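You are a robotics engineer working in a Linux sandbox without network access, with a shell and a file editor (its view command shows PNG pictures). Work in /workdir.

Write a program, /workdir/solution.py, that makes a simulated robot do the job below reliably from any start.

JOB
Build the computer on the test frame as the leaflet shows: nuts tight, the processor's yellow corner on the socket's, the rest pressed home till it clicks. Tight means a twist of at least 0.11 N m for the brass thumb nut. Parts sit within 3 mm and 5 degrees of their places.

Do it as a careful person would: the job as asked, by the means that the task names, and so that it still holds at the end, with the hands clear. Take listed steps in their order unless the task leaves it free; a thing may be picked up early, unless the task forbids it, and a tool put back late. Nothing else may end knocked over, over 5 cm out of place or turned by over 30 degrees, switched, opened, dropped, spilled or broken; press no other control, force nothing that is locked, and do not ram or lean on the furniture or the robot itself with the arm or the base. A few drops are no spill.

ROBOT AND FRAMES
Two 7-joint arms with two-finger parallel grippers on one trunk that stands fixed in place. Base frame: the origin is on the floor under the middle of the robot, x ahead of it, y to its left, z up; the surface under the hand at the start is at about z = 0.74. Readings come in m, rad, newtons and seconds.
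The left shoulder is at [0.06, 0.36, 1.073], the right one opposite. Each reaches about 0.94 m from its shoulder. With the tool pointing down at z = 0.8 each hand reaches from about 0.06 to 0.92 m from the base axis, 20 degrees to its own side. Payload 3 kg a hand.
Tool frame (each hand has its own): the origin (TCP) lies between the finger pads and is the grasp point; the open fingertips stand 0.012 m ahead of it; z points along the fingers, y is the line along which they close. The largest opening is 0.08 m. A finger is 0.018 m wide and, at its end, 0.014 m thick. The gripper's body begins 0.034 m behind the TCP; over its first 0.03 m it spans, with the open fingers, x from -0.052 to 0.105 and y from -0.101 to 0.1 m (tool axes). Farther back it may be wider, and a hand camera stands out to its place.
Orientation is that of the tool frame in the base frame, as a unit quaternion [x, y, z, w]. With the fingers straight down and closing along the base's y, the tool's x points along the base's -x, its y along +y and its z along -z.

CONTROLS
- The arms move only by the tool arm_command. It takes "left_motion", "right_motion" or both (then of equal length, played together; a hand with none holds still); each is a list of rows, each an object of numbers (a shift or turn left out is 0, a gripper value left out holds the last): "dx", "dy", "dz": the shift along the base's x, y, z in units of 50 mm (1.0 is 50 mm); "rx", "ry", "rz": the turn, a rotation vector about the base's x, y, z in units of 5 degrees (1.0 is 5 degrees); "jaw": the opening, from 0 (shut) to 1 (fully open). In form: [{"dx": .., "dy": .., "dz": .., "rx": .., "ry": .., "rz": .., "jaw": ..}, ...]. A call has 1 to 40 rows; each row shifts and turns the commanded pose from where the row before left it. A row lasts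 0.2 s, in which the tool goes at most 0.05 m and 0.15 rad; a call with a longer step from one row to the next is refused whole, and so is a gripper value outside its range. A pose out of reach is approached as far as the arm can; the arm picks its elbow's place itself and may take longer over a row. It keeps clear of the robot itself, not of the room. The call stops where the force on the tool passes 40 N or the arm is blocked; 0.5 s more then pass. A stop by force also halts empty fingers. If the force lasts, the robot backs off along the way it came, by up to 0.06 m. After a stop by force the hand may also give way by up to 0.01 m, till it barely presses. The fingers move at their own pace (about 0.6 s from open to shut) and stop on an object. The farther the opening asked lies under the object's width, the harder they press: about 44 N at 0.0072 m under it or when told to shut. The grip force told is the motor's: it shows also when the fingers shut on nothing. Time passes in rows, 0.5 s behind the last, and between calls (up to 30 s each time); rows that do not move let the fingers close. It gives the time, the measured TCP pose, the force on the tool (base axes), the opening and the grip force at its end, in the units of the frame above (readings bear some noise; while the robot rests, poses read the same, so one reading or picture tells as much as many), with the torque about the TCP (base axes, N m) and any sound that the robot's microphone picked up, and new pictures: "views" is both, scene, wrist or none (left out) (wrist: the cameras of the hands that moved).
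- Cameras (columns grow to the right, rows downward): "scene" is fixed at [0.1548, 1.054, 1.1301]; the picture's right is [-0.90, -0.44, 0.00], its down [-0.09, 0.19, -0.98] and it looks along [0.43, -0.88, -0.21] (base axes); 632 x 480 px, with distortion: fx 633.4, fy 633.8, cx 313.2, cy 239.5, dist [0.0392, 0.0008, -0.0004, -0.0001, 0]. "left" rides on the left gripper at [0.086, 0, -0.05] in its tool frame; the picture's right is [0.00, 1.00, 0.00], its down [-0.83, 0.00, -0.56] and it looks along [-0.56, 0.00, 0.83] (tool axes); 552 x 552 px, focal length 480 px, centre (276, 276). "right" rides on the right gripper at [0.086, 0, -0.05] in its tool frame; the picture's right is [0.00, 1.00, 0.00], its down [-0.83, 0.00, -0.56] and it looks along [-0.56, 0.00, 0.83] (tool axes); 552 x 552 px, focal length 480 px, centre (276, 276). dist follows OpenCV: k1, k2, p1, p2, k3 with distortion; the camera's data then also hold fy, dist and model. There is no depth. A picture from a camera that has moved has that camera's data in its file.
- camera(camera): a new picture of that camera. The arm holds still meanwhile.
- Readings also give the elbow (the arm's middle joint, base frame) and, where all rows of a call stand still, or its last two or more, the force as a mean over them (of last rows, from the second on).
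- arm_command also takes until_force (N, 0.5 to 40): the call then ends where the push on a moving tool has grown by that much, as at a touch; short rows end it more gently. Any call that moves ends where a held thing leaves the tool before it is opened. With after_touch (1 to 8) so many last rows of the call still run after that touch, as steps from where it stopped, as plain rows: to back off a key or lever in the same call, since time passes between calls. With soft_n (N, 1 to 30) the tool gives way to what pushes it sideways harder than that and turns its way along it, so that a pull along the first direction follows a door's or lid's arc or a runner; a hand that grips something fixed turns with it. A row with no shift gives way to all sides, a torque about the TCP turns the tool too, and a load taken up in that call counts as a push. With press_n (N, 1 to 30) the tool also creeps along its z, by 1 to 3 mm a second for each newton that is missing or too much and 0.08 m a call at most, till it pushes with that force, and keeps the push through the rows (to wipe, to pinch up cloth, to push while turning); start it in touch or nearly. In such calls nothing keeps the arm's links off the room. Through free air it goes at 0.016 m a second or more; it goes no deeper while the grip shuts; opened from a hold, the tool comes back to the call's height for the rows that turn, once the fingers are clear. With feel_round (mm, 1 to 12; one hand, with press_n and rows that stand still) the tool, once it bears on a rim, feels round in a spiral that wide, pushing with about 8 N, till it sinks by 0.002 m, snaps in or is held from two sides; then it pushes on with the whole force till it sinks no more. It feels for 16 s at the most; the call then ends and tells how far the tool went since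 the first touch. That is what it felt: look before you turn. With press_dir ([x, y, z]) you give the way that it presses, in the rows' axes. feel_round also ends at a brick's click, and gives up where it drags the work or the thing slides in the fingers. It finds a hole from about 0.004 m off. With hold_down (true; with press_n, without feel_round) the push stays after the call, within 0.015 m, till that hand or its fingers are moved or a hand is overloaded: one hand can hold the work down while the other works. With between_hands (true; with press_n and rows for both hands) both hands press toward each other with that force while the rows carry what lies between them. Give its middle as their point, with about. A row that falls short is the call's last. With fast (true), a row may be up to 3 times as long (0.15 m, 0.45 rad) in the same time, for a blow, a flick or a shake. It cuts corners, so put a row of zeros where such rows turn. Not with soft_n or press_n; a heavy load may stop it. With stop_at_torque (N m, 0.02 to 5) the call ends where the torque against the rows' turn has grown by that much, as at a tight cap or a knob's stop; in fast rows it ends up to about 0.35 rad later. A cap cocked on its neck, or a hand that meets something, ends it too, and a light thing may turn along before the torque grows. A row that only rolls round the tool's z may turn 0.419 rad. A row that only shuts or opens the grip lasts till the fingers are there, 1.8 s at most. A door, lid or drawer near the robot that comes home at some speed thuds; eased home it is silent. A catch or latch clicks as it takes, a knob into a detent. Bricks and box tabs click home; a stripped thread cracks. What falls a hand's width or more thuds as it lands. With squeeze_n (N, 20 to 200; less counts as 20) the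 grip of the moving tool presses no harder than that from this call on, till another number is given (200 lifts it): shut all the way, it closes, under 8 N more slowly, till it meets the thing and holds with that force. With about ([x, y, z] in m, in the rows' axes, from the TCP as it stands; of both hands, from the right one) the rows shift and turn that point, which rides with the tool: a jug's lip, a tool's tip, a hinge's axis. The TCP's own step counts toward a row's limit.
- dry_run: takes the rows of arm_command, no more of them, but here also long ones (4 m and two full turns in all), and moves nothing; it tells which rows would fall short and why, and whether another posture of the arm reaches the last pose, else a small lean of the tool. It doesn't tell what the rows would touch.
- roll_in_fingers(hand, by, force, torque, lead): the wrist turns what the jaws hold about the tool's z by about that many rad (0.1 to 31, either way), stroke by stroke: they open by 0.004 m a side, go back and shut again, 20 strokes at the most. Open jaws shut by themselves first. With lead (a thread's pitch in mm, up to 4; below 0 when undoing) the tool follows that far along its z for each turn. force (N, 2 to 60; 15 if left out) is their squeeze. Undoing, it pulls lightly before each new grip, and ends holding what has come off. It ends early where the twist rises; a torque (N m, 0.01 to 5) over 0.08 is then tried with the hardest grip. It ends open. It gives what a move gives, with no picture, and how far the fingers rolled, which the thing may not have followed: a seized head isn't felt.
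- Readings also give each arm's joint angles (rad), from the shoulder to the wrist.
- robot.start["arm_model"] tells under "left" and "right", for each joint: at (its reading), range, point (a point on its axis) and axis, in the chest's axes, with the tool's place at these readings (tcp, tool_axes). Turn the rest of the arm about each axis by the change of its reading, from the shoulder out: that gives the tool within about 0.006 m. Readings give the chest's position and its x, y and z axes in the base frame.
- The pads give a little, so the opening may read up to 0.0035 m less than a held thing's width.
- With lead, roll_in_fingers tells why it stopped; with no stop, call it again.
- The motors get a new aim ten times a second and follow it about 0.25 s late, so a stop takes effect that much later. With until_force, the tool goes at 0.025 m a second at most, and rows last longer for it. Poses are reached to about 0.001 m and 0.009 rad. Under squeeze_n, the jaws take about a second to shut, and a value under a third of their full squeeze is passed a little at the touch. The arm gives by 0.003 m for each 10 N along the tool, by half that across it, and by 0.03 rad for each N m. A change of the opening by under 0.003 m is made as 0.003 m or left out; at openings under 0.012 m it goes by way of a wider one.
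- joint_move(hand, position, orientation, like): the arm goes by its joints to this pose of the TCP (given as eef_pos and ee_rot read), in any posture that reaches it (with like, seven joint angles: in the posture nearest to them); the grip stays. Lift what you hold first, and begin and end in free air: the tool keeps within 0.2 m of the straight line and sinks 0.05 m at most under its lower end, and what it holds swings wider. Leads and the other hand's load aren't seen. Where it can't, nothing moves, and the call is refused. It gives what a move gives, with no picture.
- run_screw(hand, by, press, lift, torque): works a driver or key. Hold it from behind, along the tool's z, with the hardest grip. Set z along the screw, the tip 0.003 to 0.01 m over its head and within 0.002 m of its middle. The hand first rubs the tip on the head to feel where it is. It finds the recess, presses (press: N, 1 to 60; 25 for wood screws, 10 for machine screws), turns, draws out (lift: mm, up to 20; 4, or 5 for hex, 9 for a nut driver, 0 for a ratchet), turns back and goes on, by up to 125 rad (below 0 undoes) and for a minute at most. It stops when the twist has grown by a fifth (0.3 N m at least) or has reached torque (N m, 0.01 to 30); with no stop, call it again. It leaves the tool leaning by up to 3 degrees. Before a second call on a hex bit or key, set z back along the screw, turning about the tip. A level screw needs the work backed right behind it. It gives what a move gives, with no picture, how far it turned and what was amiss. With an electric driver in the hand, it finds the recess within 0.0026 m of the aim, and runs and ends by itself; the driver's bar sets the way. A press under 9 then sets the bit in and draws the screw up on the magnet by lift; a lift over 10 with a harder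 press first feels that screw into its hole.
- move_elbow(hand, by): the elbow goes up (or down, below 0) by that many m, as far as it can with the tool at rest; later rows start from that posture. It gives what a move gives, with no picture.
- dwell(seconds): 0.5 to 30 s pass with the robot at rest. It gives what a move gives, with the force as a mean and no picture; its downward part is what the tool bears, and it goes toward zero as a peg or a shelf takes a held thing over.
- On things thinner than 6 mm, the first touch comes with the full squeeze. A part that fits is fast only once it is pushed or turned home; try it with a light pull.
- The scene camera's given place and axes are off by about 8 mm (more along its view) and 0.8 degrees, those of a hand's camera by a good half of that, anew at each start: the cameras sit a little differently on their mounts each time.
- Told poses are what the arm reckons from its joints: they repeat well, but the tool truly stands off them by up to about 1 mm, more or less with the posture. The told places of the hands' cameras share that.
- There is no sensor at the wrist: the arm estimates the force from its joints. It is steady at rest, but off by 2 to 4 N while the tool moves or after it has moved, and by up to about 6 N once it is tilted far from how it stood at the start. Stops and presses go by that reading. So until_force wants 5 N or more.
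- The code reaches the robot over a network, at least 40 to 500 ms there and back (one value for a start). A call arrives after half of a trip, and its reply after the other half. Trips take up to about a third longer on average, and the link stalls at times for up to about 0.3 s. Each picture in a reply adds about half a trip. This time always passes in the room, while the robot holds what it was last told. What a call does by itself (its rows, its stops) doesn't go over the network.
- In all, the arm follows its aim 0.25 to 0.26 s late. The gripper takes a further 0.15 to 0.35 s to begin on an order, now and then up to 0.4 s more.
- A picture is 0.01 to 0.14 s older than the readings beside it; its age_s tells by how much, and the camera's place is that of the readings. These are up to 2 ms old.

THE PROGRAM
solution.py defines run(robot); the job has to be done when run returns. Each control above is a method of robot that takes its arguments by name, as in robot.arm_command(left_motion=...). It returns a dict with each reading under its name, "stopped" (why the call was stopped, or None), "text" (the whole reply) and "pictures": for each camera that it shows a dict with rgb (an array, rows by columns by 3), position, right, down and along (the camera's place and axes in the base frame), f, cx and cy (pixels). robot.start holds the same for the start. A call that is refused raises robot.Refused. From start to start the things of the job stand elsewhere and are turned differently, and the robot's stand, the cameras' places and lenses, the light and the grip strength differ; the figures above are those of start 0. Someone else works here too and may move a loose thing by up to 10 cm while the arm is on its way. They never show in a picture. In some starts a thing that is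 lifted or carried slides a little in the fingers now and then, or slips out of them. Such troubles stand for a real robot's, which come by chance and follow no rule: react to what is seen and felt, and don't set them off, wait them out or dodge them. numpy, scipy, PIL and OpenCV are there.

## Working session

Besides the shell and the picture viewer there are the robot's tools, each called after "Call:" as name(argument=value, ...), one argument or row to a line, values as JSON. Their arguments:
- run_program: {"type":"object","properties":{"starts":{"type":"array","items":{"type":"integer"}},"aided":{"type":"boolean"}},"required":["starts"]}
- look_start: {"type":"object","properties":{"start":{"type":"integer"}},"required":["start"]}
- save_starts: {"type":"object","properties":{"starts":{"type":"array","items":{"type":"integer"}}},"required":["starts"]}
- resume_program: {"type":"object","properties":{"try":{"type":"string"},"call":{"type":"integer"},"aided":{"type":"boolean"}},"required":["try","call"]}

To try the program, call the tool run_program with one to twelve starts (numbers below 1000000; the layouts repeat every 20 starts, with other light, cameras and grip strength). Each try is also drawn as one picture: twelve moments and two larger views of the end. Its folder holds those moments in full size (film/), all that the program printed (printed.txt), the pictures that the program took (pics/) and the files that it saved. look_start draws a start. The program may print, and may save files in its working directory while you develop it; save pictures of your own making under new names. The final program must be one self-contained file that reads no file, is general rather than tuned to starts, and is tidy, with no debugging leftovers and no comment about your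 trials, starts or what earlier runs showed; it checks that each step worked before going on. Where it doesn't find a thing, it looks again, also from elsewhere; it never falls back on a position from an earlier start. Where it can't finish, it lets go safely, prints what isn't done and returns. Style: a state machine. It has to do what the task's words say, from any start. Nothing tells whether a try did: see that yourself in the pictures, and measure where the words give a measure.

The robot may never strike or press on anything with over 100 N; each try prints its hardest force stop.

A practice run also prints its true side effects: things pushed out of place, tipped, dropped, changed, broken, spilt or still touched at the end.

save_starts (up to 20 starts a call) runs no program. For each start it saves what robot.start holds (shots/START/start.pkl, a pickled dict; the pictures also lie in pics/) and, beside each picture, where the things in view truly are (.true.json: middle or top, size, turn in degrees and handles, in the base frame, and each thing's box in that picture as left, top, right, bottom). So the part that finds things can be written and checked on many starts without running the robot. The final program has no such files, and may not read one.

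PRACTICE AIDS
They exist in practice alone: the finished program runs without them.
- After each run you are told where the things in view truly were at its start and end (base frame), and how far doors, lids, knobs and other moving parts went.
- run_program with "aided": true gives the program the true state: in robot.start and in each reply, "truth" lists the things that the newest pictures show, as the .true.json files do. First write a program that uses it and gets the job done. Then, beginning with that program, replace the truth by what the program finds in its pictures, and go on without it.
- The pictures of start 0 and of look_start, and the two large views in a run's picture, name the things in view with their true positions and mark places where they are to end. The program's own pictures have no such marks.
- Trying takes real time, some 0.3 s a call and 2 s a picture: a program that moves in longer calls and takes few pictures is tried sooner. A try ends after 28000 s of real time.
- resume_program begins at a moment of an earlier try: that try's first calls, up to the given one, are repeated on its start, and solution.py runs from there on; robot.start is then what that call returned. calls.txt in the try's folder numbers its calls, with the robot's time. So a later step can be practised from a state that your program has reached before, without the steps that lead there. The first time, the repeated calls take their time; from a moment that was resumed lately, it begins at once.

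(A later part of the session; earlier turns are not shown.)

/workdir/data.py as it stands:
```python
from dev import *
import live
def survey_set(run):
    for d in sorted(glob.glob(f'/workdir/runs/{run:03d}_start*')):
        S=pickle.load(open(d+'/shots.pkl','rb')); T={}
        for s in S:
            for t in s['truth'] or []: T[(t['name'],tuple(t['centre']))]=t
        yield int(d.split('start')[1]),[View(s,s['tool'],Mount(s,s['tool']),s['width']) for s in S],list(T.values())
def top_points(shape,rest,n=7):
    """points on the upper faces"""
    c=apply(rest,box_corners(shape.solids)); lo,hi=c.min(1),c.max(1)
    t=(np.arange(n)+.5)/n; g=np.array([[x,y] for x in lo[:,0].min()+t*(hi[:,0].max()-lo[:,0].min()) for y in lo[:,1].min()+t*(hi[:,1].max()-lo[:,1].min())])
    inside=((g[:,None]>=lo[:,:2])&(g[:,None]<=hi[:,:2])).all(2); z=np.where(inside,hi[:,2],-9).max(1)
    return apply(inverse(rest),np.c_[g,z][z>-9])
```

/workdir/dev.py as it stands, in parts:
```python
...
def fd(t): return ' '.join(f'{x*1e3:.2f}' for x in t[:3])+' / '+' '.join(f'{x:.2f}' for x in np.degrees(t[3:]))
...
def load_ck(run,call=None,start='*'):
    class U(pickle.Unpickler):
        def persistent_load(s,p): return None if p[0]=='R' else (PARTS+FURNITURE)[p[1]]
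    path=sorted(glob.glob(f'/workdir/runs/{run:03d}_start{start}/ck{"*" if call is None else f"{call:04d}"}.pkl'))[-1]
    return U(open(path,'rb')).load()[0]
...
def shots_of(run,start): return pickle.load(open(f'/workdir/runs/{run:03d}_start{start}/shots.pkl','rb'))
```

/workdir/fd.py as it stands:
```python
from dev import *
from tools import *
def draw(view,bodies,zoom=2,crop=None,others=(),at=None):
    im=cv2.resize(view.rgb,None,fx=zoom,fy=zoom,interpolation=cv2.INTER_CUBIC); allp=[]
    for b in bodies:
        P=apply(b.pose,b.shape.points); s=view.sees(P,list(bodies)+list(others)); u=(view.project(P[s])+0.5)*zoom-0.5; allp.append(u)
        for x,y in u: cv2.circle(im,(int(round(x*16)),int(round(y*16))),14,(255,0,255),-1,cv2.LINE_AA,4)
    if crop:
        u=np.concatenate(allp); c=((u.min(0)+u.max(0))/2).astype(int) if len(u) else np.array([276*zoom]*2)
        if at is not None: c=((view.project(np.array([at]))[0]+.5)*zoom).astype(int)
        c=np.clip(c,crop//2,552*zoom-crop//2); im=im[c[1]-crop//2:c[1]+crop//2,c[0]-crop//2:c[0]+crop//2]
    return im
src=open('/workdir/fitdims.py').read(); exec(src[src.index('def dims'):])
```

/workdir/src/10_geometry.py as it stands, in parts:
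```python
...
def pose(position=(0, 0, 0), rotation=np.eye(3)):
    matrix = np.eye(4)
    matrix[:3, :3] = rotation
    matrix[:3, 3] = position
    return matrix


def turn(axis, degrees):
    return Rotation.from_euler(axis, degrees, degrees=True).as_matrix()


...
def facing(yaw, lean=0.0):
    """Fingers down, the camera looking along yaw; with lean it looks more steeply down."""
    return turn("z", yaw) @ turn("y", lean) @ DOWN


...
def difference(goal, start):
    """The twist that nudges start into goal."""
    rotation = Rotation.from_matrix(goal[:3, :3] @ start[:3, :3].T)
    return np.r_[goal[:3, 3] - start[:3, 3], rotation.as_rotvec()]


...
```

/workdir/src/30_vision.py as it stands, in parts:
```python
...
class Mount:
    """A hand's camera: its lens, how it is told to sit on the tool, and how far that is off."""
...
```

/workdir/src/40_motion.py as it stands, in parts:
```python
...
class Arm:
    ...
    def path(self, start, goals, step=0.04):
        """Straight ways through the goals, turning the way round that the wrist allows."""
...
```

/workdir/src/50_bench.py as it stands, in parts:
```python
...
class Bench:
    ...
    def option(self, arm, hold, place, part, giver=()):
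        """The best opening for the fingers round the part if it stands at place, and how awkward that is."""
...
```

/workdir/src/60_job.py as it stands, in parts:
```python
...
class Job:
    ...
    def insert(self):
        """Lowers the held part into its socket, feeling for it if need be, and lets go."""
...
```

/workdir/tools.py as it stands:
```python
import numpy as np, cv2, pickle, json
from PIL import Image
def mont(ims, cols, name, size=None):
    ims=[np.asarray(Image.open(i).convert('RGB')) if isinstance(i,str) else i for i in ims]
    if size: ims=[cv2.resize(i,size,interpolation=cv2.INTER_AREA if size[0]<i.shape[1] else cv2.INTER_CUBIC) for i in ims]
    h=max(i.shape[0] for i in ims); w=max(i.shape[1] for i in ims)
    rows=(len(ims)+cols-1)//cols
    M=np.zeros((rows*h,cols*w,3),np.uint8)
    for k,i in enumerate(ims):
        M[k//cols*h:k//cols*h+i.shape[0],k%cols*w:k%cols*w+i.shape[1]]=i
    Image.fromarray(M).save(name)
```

View /workdir/tmp/a.png

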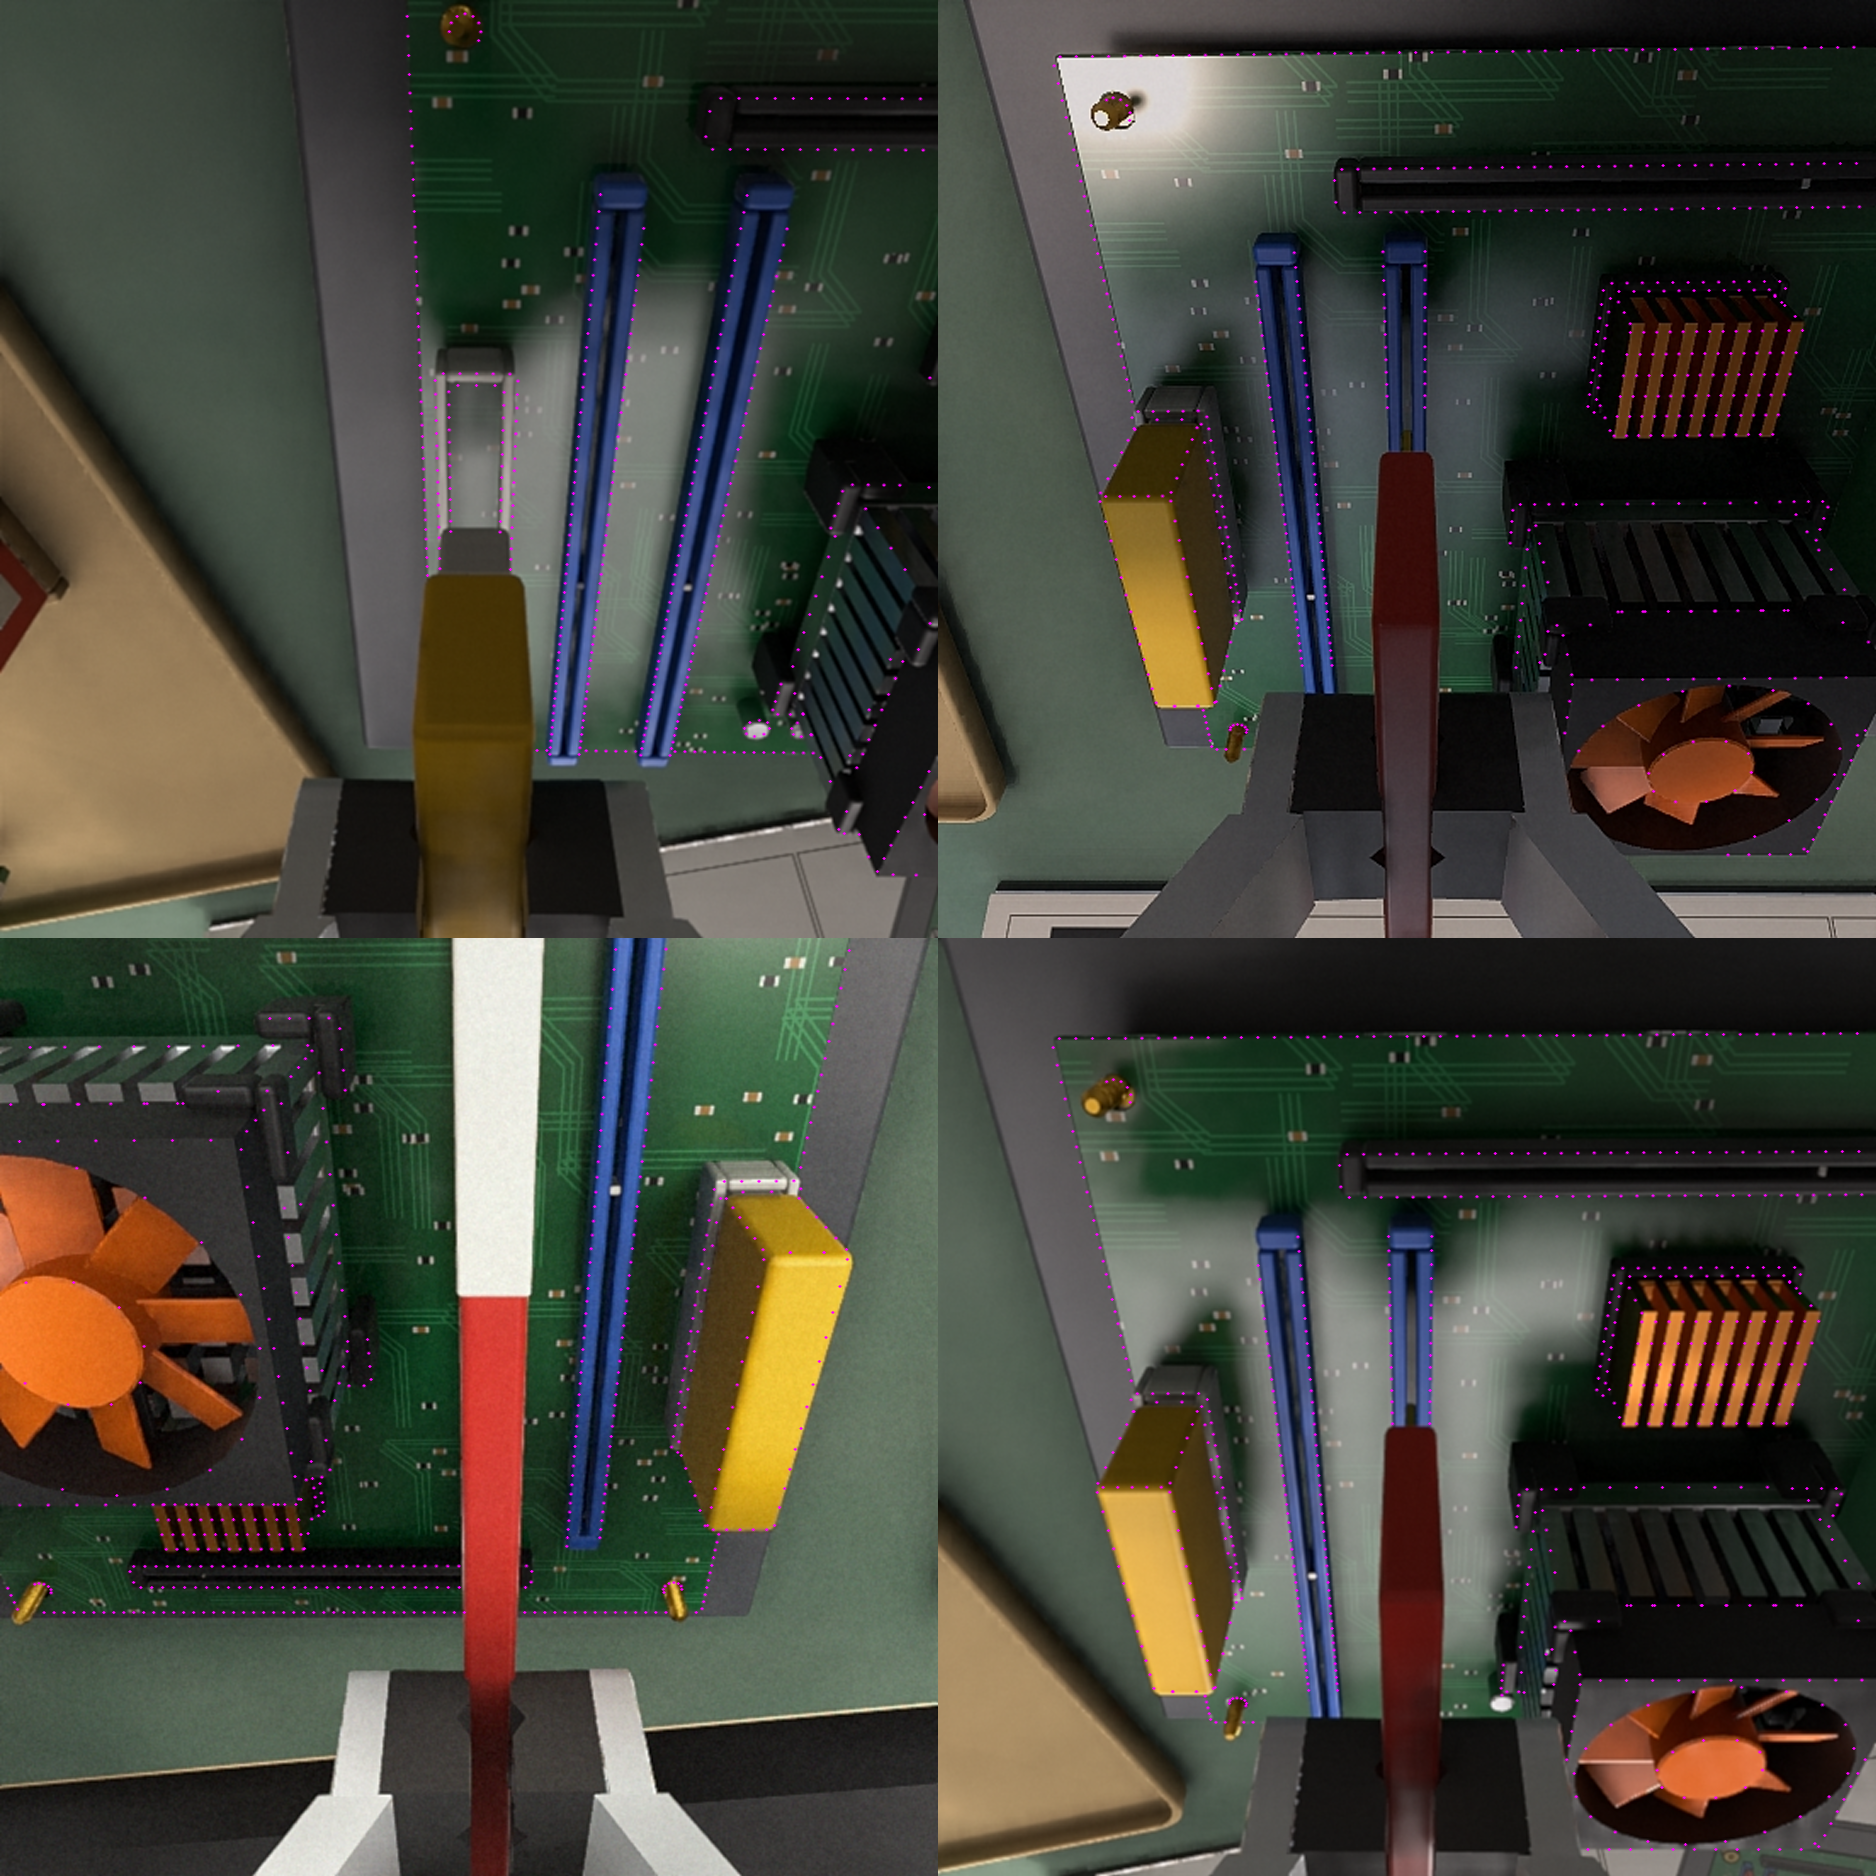

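```bash
cd /workdir && cat > tmp/r1.py <<'EOF'
import sys; sys.path.insert(0,'/workdir')
from fd import *
S=shots_of(29,27)
E=[]
for s in S:
    if s['hand']!='right': continue
    m=Mount(s,s['tool']); E.append(difference(m.told,Mount(S[-1],S[-1]['tool']).told))
print(S[-1]['position'],S[-1]['right'],Rotation.from_matrix(S[-1]['tool'][:3,:3]).as_quat(),S[-1]['tool'][:3,3])
print(fd(np.std(E,0)))
j=load_ck(29,495,27); b=j.bench
part=j.part; part.pose=pose([.39,-.24,.7445],turn('z',-90)); part.shape=MEMORY.shape
import dev
for arm in b.arms[1:]:
  for seat in MEMORY.seats:
    base=j.base
    if seat is MEMORY.seats[0]:
        base.shape=copy(base.shape); keep=base.shape.solids; base.shape.solids=keep[:-1]
    else: base.shape.solids=keep
    for y in (0,15,27,32,-30):
      out=[]
      for z in (27,31,34,36,38):
        h=Hold(pose(np.array([0,y,z])*MM,facing(90)),5.6*MM,0)
        p=b.option(arm,h,part.pose,part); s=b.option(arm,h,base.pose@seat,part)
        out.append(f'{z}: {p.cost:.2f} {s.cost:.2f}'+(f' ({s.opening*1e3:.1f})' if s.opening else ''))
      print(seat[0,3],y,*out,sep='  ')
EOF
python3 tmp/r1.py
```

```text
[ 0.3908 -0.0443  0.8724] [0.3153 0.9489 0.0131] [ 0.16098245  0.98689243  0.00799913 -0.00799913] [ 0.4712 -0.0715  0.8207]
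0.24 0.26 0.20 / 0.05 0.05 0.04
0.031  0  27: 0.23 inf (17.6)  31: 0.20 inf (17.6)  34: 0.19 inf (17.6)  36: 0.19 inf (17.6)  38: 0.18 2.23 (13.6)
0.031  15  27: 0.23 inf (17.6)  31: 0.20 inf (17.6)  34: 0.19 inf (17.6)  36: 0.19 inf (17.6)  38: 0.18 2.17 (13.6)
0.031  27  27: 0.23 inf (17.6)  31: 0.20 inf (17.6)  34: 0.19 inf (17.6)  36: 0.19 inf (17.6)  38: 0.18 2.55 (13.6)
0.031  32  27: 0.23 inf (17.6)  31: 0.20 inf (17.6)  34: 0.19 inf (17.6)  36: 0.19 inf (17.6)  38: 0.18 2.55 (13.6)
0.031  -30  27: 0.23 2.77 (17.6)  31: 0.20 1.78 (17.6)  34: 0.19 1.63 (17.6)  36: 0.19 1.50 (17.6)  38: 0.18 1.43 (17.6)
0.053  0  27: 0.23 inf (17.6)  31: 0.20 inf (17.6)  34: 0.19 inf (17.6)  36: 0.19 inf (17.6)  38: 0.18 inf (17.6)
0.053  15  27: 0.23 inf (17.6)  31: 0.20 inf (17.6)  34: 0.19 inf (17.6)  36: 0.19 inf (17.6)  38: 0.18 inf (17.6)
0.053  27  27: 0.23 2.63 (8.8)  31: 0.20 2.32 (8.8)  34: 0.19 2.27 (8.8)  36: 0.19 2.26 (8.8)  38: 0.18 2.24 (8.8)
0.053  32  27: 0.23 2.30 (8.8)  31: 0.20 2.21 (8.8)  34: 0.19 2.17 (8.8)  36: 0.19 2.14 (8.8)  38: 0.18 2.12 (8.8)
0.053  -30  27: 0.23 inf (17.6)  31: 0.20 inf (17.6)  34: 0.19 inf (17.6)  36: 0.19 inf (17.6)  38: 0.18 inf (17.6)
```

```bash
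cd /workdir; wc -l src/*.py dev.py live.py ed.py fd.py tools.py data.py td.py; cat src/10_geometry.py src/20_shapes.py
```

```text
  218 src/10_geometry.py
  154 src/20_shapes.py
   98 src/25_parts.py
  254 src/30_vision.py
  104 src/35_detect.py
  145 src/40_motion.py
  189 src/50_bench.py
  481 src/60_job.py
   56 dev.py
  104 live.py
   11 ed.py
   13 fd.py
   11 tools.py
   14 data.py
   32 td.py
 1884 total
"""Builds the computer on the test frame, step by step as its leaflet shows."""

import re
from collections import namedtuple
from copy import copy
from dataclasses import dataclass, replace
from enum import Enum, IntEnum, auto
from functools import cached_property, lru_cache
from itertools import product

import cv2
import numpy as np
from scipy.optimize import least_squares
from scipy.spatial.transform import Rotation

MM = 0.001
UP = np.array([0.0, 0.0, 1.0])
DOWN = np.diag([-1.0, 1.0, -1.0])


class Trouble(Exception):
    """A step did not work out as expected."""


# ---------------------------------------------------------------- geometry

def pose(position=(0, 0, 0), rotation=np.eye(3)):
    matrix = np.eye(4)
    matrix[:3, :3] = rotation
    matrix[:3, 3] = position
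    return matrix


def turn(axis, degrees):
    return Rotation.from_euler(axis, degrees, degrees=True).as_matrix()


def spin(vector):
    return Rotation.from_rotvec(vector).as_matrix()


def facing(yaw, lean=0.0):
    """Fingers down, the camera looking along yaw; with lean it looks more steeply down."""
    return turn("z", yaw) @ turn("y", lean) @ DOWN


def offset(x=0.0, y=0.0, z=0.0, yaw=0.0):
    """A pose given in millimetres and degrees."""
    return pose(np.array([x, y, z]) * MM, turn("z", yaw))


def inverse(matrix):
    return pose(-matrix[:3, :3].T @ matrix[:3, 3], matrix[:3, :3].T)


def apply(matrix, points):
    return points @ matrix[:3, :3].T + matrix[:3, 3]


def nudged(matrix, twist):
    """The pose shifted and turned about its own origin, along the outer axes."""
    return pose(matrix[:3, 3] + twist[:3], spin(twist[3:]) @ matrix[:3, :3])


def difference(goal, start):
    """The twist that nudges start into goal."""
    rotation = Rotation.from_matrix(goal[:3, :3] @ start[:3, :3].T)
    return np.r_[goal[:3, 3] - start[:3, 3], rotation.as_rotvec()]


def shifted(matrix, shift):
    return pose(matrix[:3, 3] + shift, matrix[:3, :3])


def raised(matrix, height):
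    return shifted(matrix, UP * height)


def apart(one, other):
    """The level distance between two poses."""
    return np.linalg.norm(one[:2, 3] - other[:2, 3])


def tilt(matrix):
    return np.degrees(np.arccos(np.clip(matrix[2, 2], -1, 1)))


def heading(vector):
    return np.degrees(np.arctan2(vector[1], vector[0]))


def levelled(matrix):
    return pose(matrix[:3, 3], turn("z", heading(matrix[:3, 0])))


def tool_yaw(tool):
    """How far a tool pose is turned about the vertical, whatever its lean."""
    _, _, z, w = Rotation.from_matrix(tool[:3, :3] @ DOWN).as_quat()
    return wrap(2 * np.degrees(np.arctan2(z, w)))


def wrap(degrees, period=360.0):
    return (degrees + period / 2) % period - period / 2


def spread(*values):
    """Three lengths in millimetres and three angles in degrees as a twist."""
    return np.r_[np.array(values[:3]) * MM, np.radians(values[3:])]


# ---------------------------------------------------------------- shapes (mm)

def box(x, y, size_x, size_y, low, high):
    return np.array([[x - size_x / 2, y - size_y / 2, low], [x + size_x / 2, y + size_y / 2, high]], float)


def loop(*corners):
    return [(corners[i - 1], corners[i]) for i in range(len(corners))]


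def rim(solid, level=1):
    """The upper (or lower) four edges of a box."""
    (x0, y0, _), (x1, y1, _) = solid
    z = solid[level][2]
    return loop((x0, y0, z), (x1, y0, z), (x1, y1, z), (x0, y1, z))


def wire(solid):
    top, bottom = rim(solid), rim(solid, 0)
    return top + bottom + [(a[0], b[0]) for a, b in zip(top, bottom)]


def rectangle(x, y, size_x, size_y, z):
    return rim(box(x, y, size_x, size_y, z, z))


def circle(x, y, radius, z, count=16):
    """Short tangents all round a level circle."""
    lines = []
    for angle in np.arange(count) * 2 * np.pi / count:
        c, s = np.cos(angle), np.sin(angle)
        middle, half = np.array([x + radius * c, y + radius * s, z]), np.array([-s, c, 0]) * 0.1
        lines.append((middle - half, middle + half))
    return lines


def dots(*patches):
    """Points spread over flat boxes."""
    return np.array([low + (high - low) * share for low, high in patches
                     for share in product(*[(0, 0.5, 1) if size else (0,) for size in high - low])])


class Colour(IntEnum):
    GREY, RED, ORANGE, YELLOW, METAL, BEIGE, GREEN, BLUE, PURPLE = range(9)


class Shape:
    """What a thing is like: solid boxes, points on its edges, and points of known colour."""

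    def __init__(self, solids, lines=(), step=2.5, **paint):
        self.solids = np.array(solids, float).reshape(-1, 2, 3) * MM
        self.paint = {Colour[name.upper()]: points * MM for name, points in paint.items()}
        points, tangents = [], []
        for start, end in np.array(lines, float):
            length = np.linalg.norm(end - start)
            count = max(1, int(length / step + 0.01))
            points += [start + (end - start) * (i + 0.5) / count for i in range(count)]
            tangents += [(end - start) / length] * count
        self.points, self.tangents = np.array(points) * MM, np.array(tangents)


class Body:
    """A shape at a pose."""

    def __init__(self, shape, place):
        self.shape, self.pose = shape, place
        self.support = self.weakest = 0.0

    @property
    def points(self):
        return apply(self.pose, self.shape.points)

    @property
    def middle(self):
        return self.points.mean(0)

    @property
    def radius(self):
        return np.sqrt(self.shape.points.var(0).sum())


def box_corners(solids):
    return np.array([[solids[:, i, 0], solids[:, j, 1], solids[:, k, 2]] for i, j, k in product((0, 1), repeat=3)]).transpose(2, 0, 1)


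def gaps(solids, place, body, sweep=np.zeros(3)):
    """How far each box of the body stays from the solids while these move on from place by sweep."""
    between = inverse(place) @ body.pose
    theirs = between[:3, :3].T
    axes = np.r_[np.eye(3), theirs, np.cross(np.eye(3)[:, None], theirs).reshape(-1, 3)]
    lengths = np.linalg.norm(axes, axis=1)
    axes = (axes[lengths > 0.01] / lengths[lengths > 0.01, None]).T
    way = sweep @ place[:3, :3] @ axes / 2
    middles = (solids.mean(1) @ axes + way)[:, None] - apply(between, body.shape.solids.mean(1)) @ axes
    halves = (np.ptp(solids, axis=1) @ np.abs(axes))[:, None] + np.ptp(body.shape.solids, axis=1) @ np.abs(theirs @ axes)
    return (np.abs(middles) - halves / 2 - np.abs(way)).max(2).min(0)


def hidden(points, eye, solids, margin=-0.15 * MM):
    """Which points have one of the boxes between them and the eye (all in one frame)."""
    if not len(solids):
        return np.zeros(len(points), bool)
    ray = eye - points
    scale = 1 / np.where(np.abs(ray) < 1e-9, 1e-9, ray)
    a = (solids[:, None, 0] - margin - points) * scale
    b = (solids[:, None, 1] + margin - points) * scale
    enter, leave = np.minimum(a, b).max(2), np.maximum(a, b).min(2)
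    return ((enter < leave) & (leave > 0) & (enter < 1)).any(0)


CORNERS = [(-1, -1), (-1, 1), (1, 1), (1, -1)]
STUD_PITCH = 77.0
STUD_TOP = 36.0
BOARD_SEAT = 25.6
FLOOR = 4.0
THREAD_LEAD = 0.7


def corner_clips(x, y, reach, length, low, high):
    """Four L-shaped clips round a square: their walls and outer upper edges."""
    solids, lines = [], []
    for a, b in CORNERS:
        tip = (x + a * reach, y + b * reach, high)
        lines += [(tip, (tip[0] - a * length, tip[1], high)), (tip, (tip[0], tip[1] - b * length, high))]
        solids += [box(tip[0] - a * length / 2, tip[1] - b, length, 2, low, high),
                   box(tip[0] - a, tip[1] - b * length / 2, 2, length, low, high)]
    return solids, lines


def hand_shape(opening):
    """The gripper with its camera and wrist, in the tool's frame."""
    solids = [box(0, 0, 44, 202, -45, -34), box(0, 0, 62, 202, -110, -45), box(-40, 0, 24, 30, -110, -44),
              box(50, 0, 40, 30, -105, -55), box(86, 0, 38, 44, -80, -34), box(0, 0, 120, 120, -300, -110)]
    for side in (-1, 1):
        for thickness, low, high in ((14.6, -7, 12), (18.7, -13, -7), (22.8, -19, -13), (26.3, -34, -19)):
            solids.append(box(0, side * (opening / MM + thickness) / 2, 18 if high > 0 else 21, thickness, low, high))
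    return Shape(solids)


def tray_shape(colour, fittings):
    solids, lines = [box(0, 0, 260, 283, 0, FLOOR), *fittings], []
    for side in (-1, 1):
        solids += [box(side * 127.5, 0, 5, 283, 0, 11), box(0, side * 139, 260, 5, 0, 11)]
        lines += [((side * 130, -128, 11), (side * 130, 128, 11)), ((-116, side * 141.5, 11), (116, side * 141.5, 11))]
    return Shape(solids, lines, 6, **{colour: dots(*[box(x, 0, 0, 220, 4, 4) for x in (-115, 115)], box(0, 0, 160, 250, 4, 4))})


def parts_tray_shape():
    holders = [box(10, -90.5, 24, 24, 4, 12.5), box(10, -5, 13.9, 54.8, 4, 13), box(45, 101, 80, 11.5, 4, 17.6),
               box(-55, -54.5, 7.1, 139, 4, 10.5), box(-95, -54.5, 7.1, 139, 4, 10.5), box(43.3, 110, 92, 7, 4, 10.5)]
    return tray_shape("beige", holders)


def board_tray_shape():
    return tray_shape("grey", [box(0, y, 140, 8, 4, 12.5) for y in (26, -81)])


def leaflet_shape():
    sheet = box(0, 0, 420, 297, -3, 0)
    grid = [((x, -141, 0), (x, 123.5, 0)) for x in (-101, 0, 101)] + [((-201, y, 0), (201, y, 0)) for y in (-51, 36.5)]
    return Shape([sheet], rim(sheet) + 2 * rim(sheet)[::2] + grid, 8, grey=dots(*[box(x, 0, 0, 240, 0, 0) for x in (-204, 204)], box(0, -143, 300, 0, 0, 0)))


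def frame_shape():
    plate, face = box(0, 0, 210.2, 210.2, 4.7, 10.5), box(0, 0, 208.2, 208.2, 0, 11.7)
    solids, lines = [plate, face], rim(face) + rim(plate, 0)
    for a, b in CORNERS:
        x, y = a * STUD_PITCH, b * STUD_PITCH
        solids += [box(x, y, 6.2, 6.2, 11.7, 24), box(x, y, 3.6, 3.6, 24, STUD_TOP)]
        lines += circle(x, y, 4.45, 24, 12)
    return Shape(solids, lines, 5, grey=dots(box(0, 0, 190, 190, 11.7, 11.7), box(0, 0, 80, 80, 11.7, 11.7)))


def board_shape():
    plate, ports = box(0, 0, 170.4, 170.4, -1.6, 0), box(-73.3, 0, 24, 80, 0, 31.5)
    slots = [box(31, 12, 7.1, 138.6, 0, 6.8), box(53, 12, 7.1, 138.6, 0, 6.8), box(-4, -66, 92, 6.9, 0, 6.4)]
    power, chipset = box(75, 0, 13.9, 54.8, 0, 10), box(-20, -36, 32, 26.2, 0, 4.4)
    solids, lines = corner_clips(-20, 22, 30.5, 11, 0, 14.6)
    solids += [plate, ports, power, chipset, box(-20, 22, 43.3, 43.3, 0, 3.0), box(-18.5, 66, 59, 4, 0, 7.7)] + slots
    solids += [box(x, 12 + side * 68, 7.1, 3.5, 0, 11) for x in (31, 53) for side in (-1, 1)]
    for solid in [plate, ports, power, chipset] + slots:
        lines += rim(solid)
    lines += rectangle(75, 0, 9.4, 50.4, 10) + rectangle(-20, -36, 29.1, 23.1, 4.4)
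    lines += rectangle(-20, 22, 43.3, 43.3, 5.4)[::2] + rectangle(-20, 22, 37.9, 37.9, 3.7)[::2]
    lines += loop((-39, 2.9, 3.7), (-26.1, 2.9, 3.7), (-39, 15.8, 3.7))
    for a, b in CORNERS:
        lines += circle(a * STUD_PITCH, b * STUD_PITCH, 2.25, 0, 12)
    for k in range(6):
        lines += circle(-46 + 11 * k, 66, 2.9, 7.7, 8)
    return Shape(solids, lines, green=dots(box(0, 0, 130, 156, 0, 0), box(13, 0, 0, 90, 0, 0), box(75, 0, 0, 110, 0, 0)),
                 blue=dots(*[box(x, 12, 0, 100, 6.8, 6.8) for x in (28.7, 33.3, 50.7, 55.3)]), grey=dots(box(-73.3, 0, 14, 60, 31.5, 31.5)))


def nut_shape():
    solids = [box(0, 0, *size, 5, 15.9) for size in ((11.2, 11.2), (14.6, 6), (6, 14.6))] + [box(0, 0, 6.2, 6.2, 0, 5)]
    rings = [(2.0, 16, 16), (7.5, 16, 16), (8.2, 15.2, 8), (8.1, 5, 16), (4.5, 0.2, 12)]
    return Shape(solids, [line for ring in rings for line in circle(0, 0, *ring)],
                 metal=dots(box(0, 0, 8, 8, 16, 16), *[box(x, 0, 0, 5, 7, 14) for x in (-7.8, 7.8)]))


def processor_shape():
    plate, lid = box(0, 0, 37.4, 37.4, 0, 1.6), box(0, 0, 29.6, 29.6, 1.6, 4.2)
    marks = [((-14, -3, 4.2), (-3, -14, 4.2)), ((-18, -13, 1.6), (-13, -18, 1.6))]
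    return Shape([plate, lid], rim(plate) + rim(lid) + marks, 1.5, grey=dots(box(3, 3, 14, 14, 4.2, 4.2)),
                 green=dots(box(16.8, 0, 0, 28, 1.6, 1.6), box(0, 16.8, 28, 0, 1.6, 1.6)), yellow=dots(box(-11.5, -11.5, 3, 3, 4.2, 4.2)))


def cooler_shape():
    block = box(0, 0, 27.9, 22, 0, 15.8)
    lines = wire(block)[4:]
    for k in range(-3, 4):
        lines += rectangle(4.32 * k, 0, 2.2, 22, 15.8)
    return Shape([block], lines, 2, metal=dots(box(0, 0, 17.3, 14, 15.8, 15.8)))


def sink_shape():
    block = box(0, 0, 51.8, 51.8, 0, 29.7)
    solids, lines = corner_clips(0, 0, 27.7, 11, 28, 35.4)
    for i in range(-4, 5):
        for j in range(-4, 5):
            if abs(i) + abs(j) < 7 and (i + j) % 2 == 0:
                lines += rectangle(6.25 * i, 6.25 * j, 4.3, 4.3, 29.7)
    return Shape(solids + [block], lines + wire(block)[4:], grey=dots(box(0, 0, 37.5, 37.5, 29.7, 29.7)))


def fan_shape():
    block = box(0, 0, 50, 50, 0, 15)
    return Shape([block * [1, 1, 0.9]], wire(block) + circle(0, 0, 23.3, 15, 40) + circle(0, 0, 9, 14.4, 20), 2,
                 orange=dots(box(0, 0, 9, 9, 14.4, 14.4)), grey=dots(box(0, 0, 43, 43, 15, 15))[[0, 2, 6, 8]])


def power_shape():
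    case, plug = box(0, 0, 11.5, 51.4, 9.7, 33.7), box(0, 0, 9, 49.6, 0, 9.7)
    return Shape([case, plug], wire(case) + rim(case)[1::2] + wire(plug)[4:], 2,
                 yellow=dots(box(0, 0, 5, 40, 33.7, 33.7), *[box(x, 0, 0, 40, 15, 29) for x in (-5.75, 5.75)]))


def memory_shape():
    stick, label = box(0, 0, 5.6, 132.2, 6, 32.7), box(0, 45.1, 6.5, 30.1, 14, 33.15)
    lines = wire(label) + rim(stick) + wire(stick)[8:] + 2 * (rim(stick)[1::2] + rim(label)[1::2])
    return Shape([stick, label], lines, 1.8,
                 red=dots(box(0, -20, 1, 80, 32.7, 32.7), *[box(x, -20, 0, 80, 16, 28) for x in (-2.8, 2.8)]),
                 grey=dots(box(0, 45, 1, 20, 33.15, 33.15), *[box(x, 45, 0, 20, 18, 28) for x in (-3.25, 3.25)]))


def card_shape():
    plate, shroud = box(0, 6.1, 118, 3.9, 7.3, 66.7), box(0, -1.85, 100.6, 12, 14.2, 64)
    bracket, contacts = box(-59.5, -0.2, 1.2, 17, 12.3, 72.2), box(-1.6, 6.1, 82, 1.6, 0.5, 7.3)
    fan = [((ax, -7.85, az), (bx, -7.85, bz)) for (ax, az, _), (bx, bz, _) in circle(11, 39, 20.2, 0, 32)]
    return Shape([plate, shroud, bracket, contacts], wire(plate) + wire(shroud) + wire(bracket) + fan,
                 purple=dots(box(0, -2.5, 80, 4, 64, 64), box(-30, -7.85, 25, 0, 22, 56)), green=dots(box(0, 8.05, 90, 0, 20, 58)))


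def joined(shape, other, place, every=2):
    """The shape with another's boxes and every so many of its edge points added, square to it, at place."""
    corners = apply(place, box_corners(other.solids))
    both = copy(shape)
    both.solids = np.r_[shape.solids, np.stack([corners.min(1), corners.max(1)], 1)]
    if every:
        both.points = np.r_[shape.points, apply(place, other.points[::every])]
        both.tangents = np.r_[shape.tangents, other.tangents[::every] @ place[:3, :3].T]
    return both
```

```bash
cd /workdir; cat src/25_parts.py
```

```text
# ---------------------------------------------------------------- the things of the job

class State(Enum):
    SURVEY = auto()
    CHOOSE = auto()
    FIND = auto()
    PICK = auto()
    HAND_OVER = auto()
    SET_ASIDE = auto()
    INSERT = auto()
    SCREW = auto()
    INSPECT = auto()
    PUSH = auto()
    RECOVER = auto()
    FINISH = auto()
    END = auto()


Hold = namedtuple("Hold", "pose width cost")


def from_above(spots, widths, leans=(0,)):
    """Holds down onto the upright part: the TCP's spots, the best first, and the width for each yaw of the hand."""
    return [Hold(pose(np.array(spot) * MM, facing(yaw + flip, lean)), width * MM, 0.03 * rank + abs(lean) / 150)
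            for (rank, spot), (yaw, width), flip, lean in product(enumerate(spots), widths.items(), (0, 180), leans)]


def from_side(spots, widths, leans=(0,)):
    """The same for the part lying on either of its x faces, in the axes that it then has."""
    return [hold._replace(pose=pose(rotation=turn("z", flip) @ turn("y", -90)) @ hold.pose)
            for hold in from_above(spots, widths, leans) for flip in (0, 180)]


def resting(shape, rotation=np.eye(3), support=FLOOR):
    """The pose over the table of a shape that lies, so turned, on a support of that height."""
    lowest = (box_corners(shape.solids) @ rotation[2]).min()
    return pose(UP * (support * MM - lowest), rotation)


@dataclass(eq=False)
class Kind:
    """A sort of thing. Lengths are in millimetres."""
    name: str
    shape: Shape
    support: float = FLOOR          # height over the table at which it usually stands
    poses: tuple = (np.eye(3),)     # the ways in which it can lie
    turns: int = 1                  # how often it looks the same in a full turn
    holds: tuple = ()
    seats: tuple = ()               # its places on the frame or the board
    rim: float = 0.0                # height over its seat at which it meets its socket
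    fixing: State = State.CHOOSE    # what makes it fast
    top: tuple = (0, 0, 0)          # where to push it home

    @property
    def rests(self):
        return [resting(self.shape, rotation, self.support) for rotation in self.poses]


class Thing(Body):
    def __init__(self, kind, place):
        super().__init__(kind.shape, place)
        self.kind, self.score = kind, 0.0


UPRIGHT, ON_SIDE = np.eye(3), turn("y", 90)
NUT_HOLD = 20.5 * MM
FRAME = Kind("test frame", frame_shape(), support=0, turns=4)
BOARD_TRAY = Kind("mainboard tray", board_tray_shape(), support=0, turns=2)
PARTS_TRAY = Kind("component tray", parts_tray_shape(), support=0, turns=2)
LEAFLET = Kind("leaflet", leaflet_shape(), support=0, poses=(turn("x", 61.7),))
BOARD = Kind("mainboard", board_shape(), support=12.7, rim=12, seats=[offset(z=BOARD_SEAT)],
             holds=from_above([(-73.3, 0, 29)], {90: 24}))
NUT = Kind("thumb nut", nut_shape(), turns=8, rim=10.4, fixing=State.SCREW,
           seats=[offset(a * STUD_PITCH, b * STUD_PITCH) for a, b in CORNERS],
           holds=from_above([(0, 0, NUT_HOLD / MM)], {0: 16, 45: 16, 90: 16, 135: 16}))
PROCESSOR = Kind("processor", processor_shape(), support=12.8, rim=2.3, seats=[offset(-20, 22, 3.15)],
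                 holds=from_above([(0, 0, 12.4)], {0: 37.4}))
COOLER = Kind("chipset cooler", cooler_shape(), turns=2, rim=2.3, fixing=State.PUSH, top=(0, 0, 15.8),
              seats=[offset(-20, -36, 2.1)], holds=from_above([(0, 0, 19)], {0: 22, 90: 27.9}, (0, 15, -15)))
SINK = Kind("heat sink", sink_shape(), turns=4, rim=5.9, fixing=State.PUSH, top=(0, 0, 29.7),
            seats=[offset(-20, 22, 8.7)], holds=from_above([(0, 0, 26)], {0: 54.6, 90: 54.6}))
FAN = Kind("fan", fan_shape(), turns=4, rim=5.7, fixing=State.PUSH, top=(0, 0, 15),
           seats=[offset(-20, 22, 38.4)], holds=from_above([(0, 0, 16), (0, 0, 20)], {0: 50, 90: 50}, (0, 15, -15)))
POWER = Kind("power module", power_shape(), poses=(UPRIGHT, ON_SIDE), turns=2, rim=9.5, fixing=State.PUSH,
             top=(0, 0, 33.7), seats=[offset(75, 0, 0.5)],
             holds=from_above([(0, 0, 33)], {90: 11.4})
             + from_side([(17, 0, 8.3), (22, 0, 8.3), (13, 0, 8.3), (17, 0, 11), (22, 0, 11), (13, 0, 11)], {0: 51.5})
             + from_side([(16.85, y, z) for z in (8.3, 11) for y in (0, 12, -12)], {90: 33.7}))
MEMORY = Kind("memory module", memory_shape(), support=10.5, rim=5.8, fixing=State.PUSH, top=(0, 0, 32.7),
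              seats=[offset(31, 12, 1), offset(53, 12, 1)],
              holds=from_above([(0, y, z) for y in (0, 15, -15, 27, -30) for z in (31, 36)], {90: 5.6}))
CARD = Kind("graphics card", card_shape(), rim=5.8, fixing=State.PUSH, top=(-1.6, 6.1, 66.7),
            seats=[offset(-2.7, -72.2, 0.6)], holds=from_above([(x, 0.1, 60) for x in (0, 15, -15)], {0: 15.9}))
TRAYS = (BOARD_TRAY, PARTS_TRAY)
FURNITURE = (FRAME, *TRAYS, LEAFLET)
PARTS = (BOARD, NUT, PROCESSOR, COOLER, SINK, FAN, POWER, MEMORY, CARD)
```

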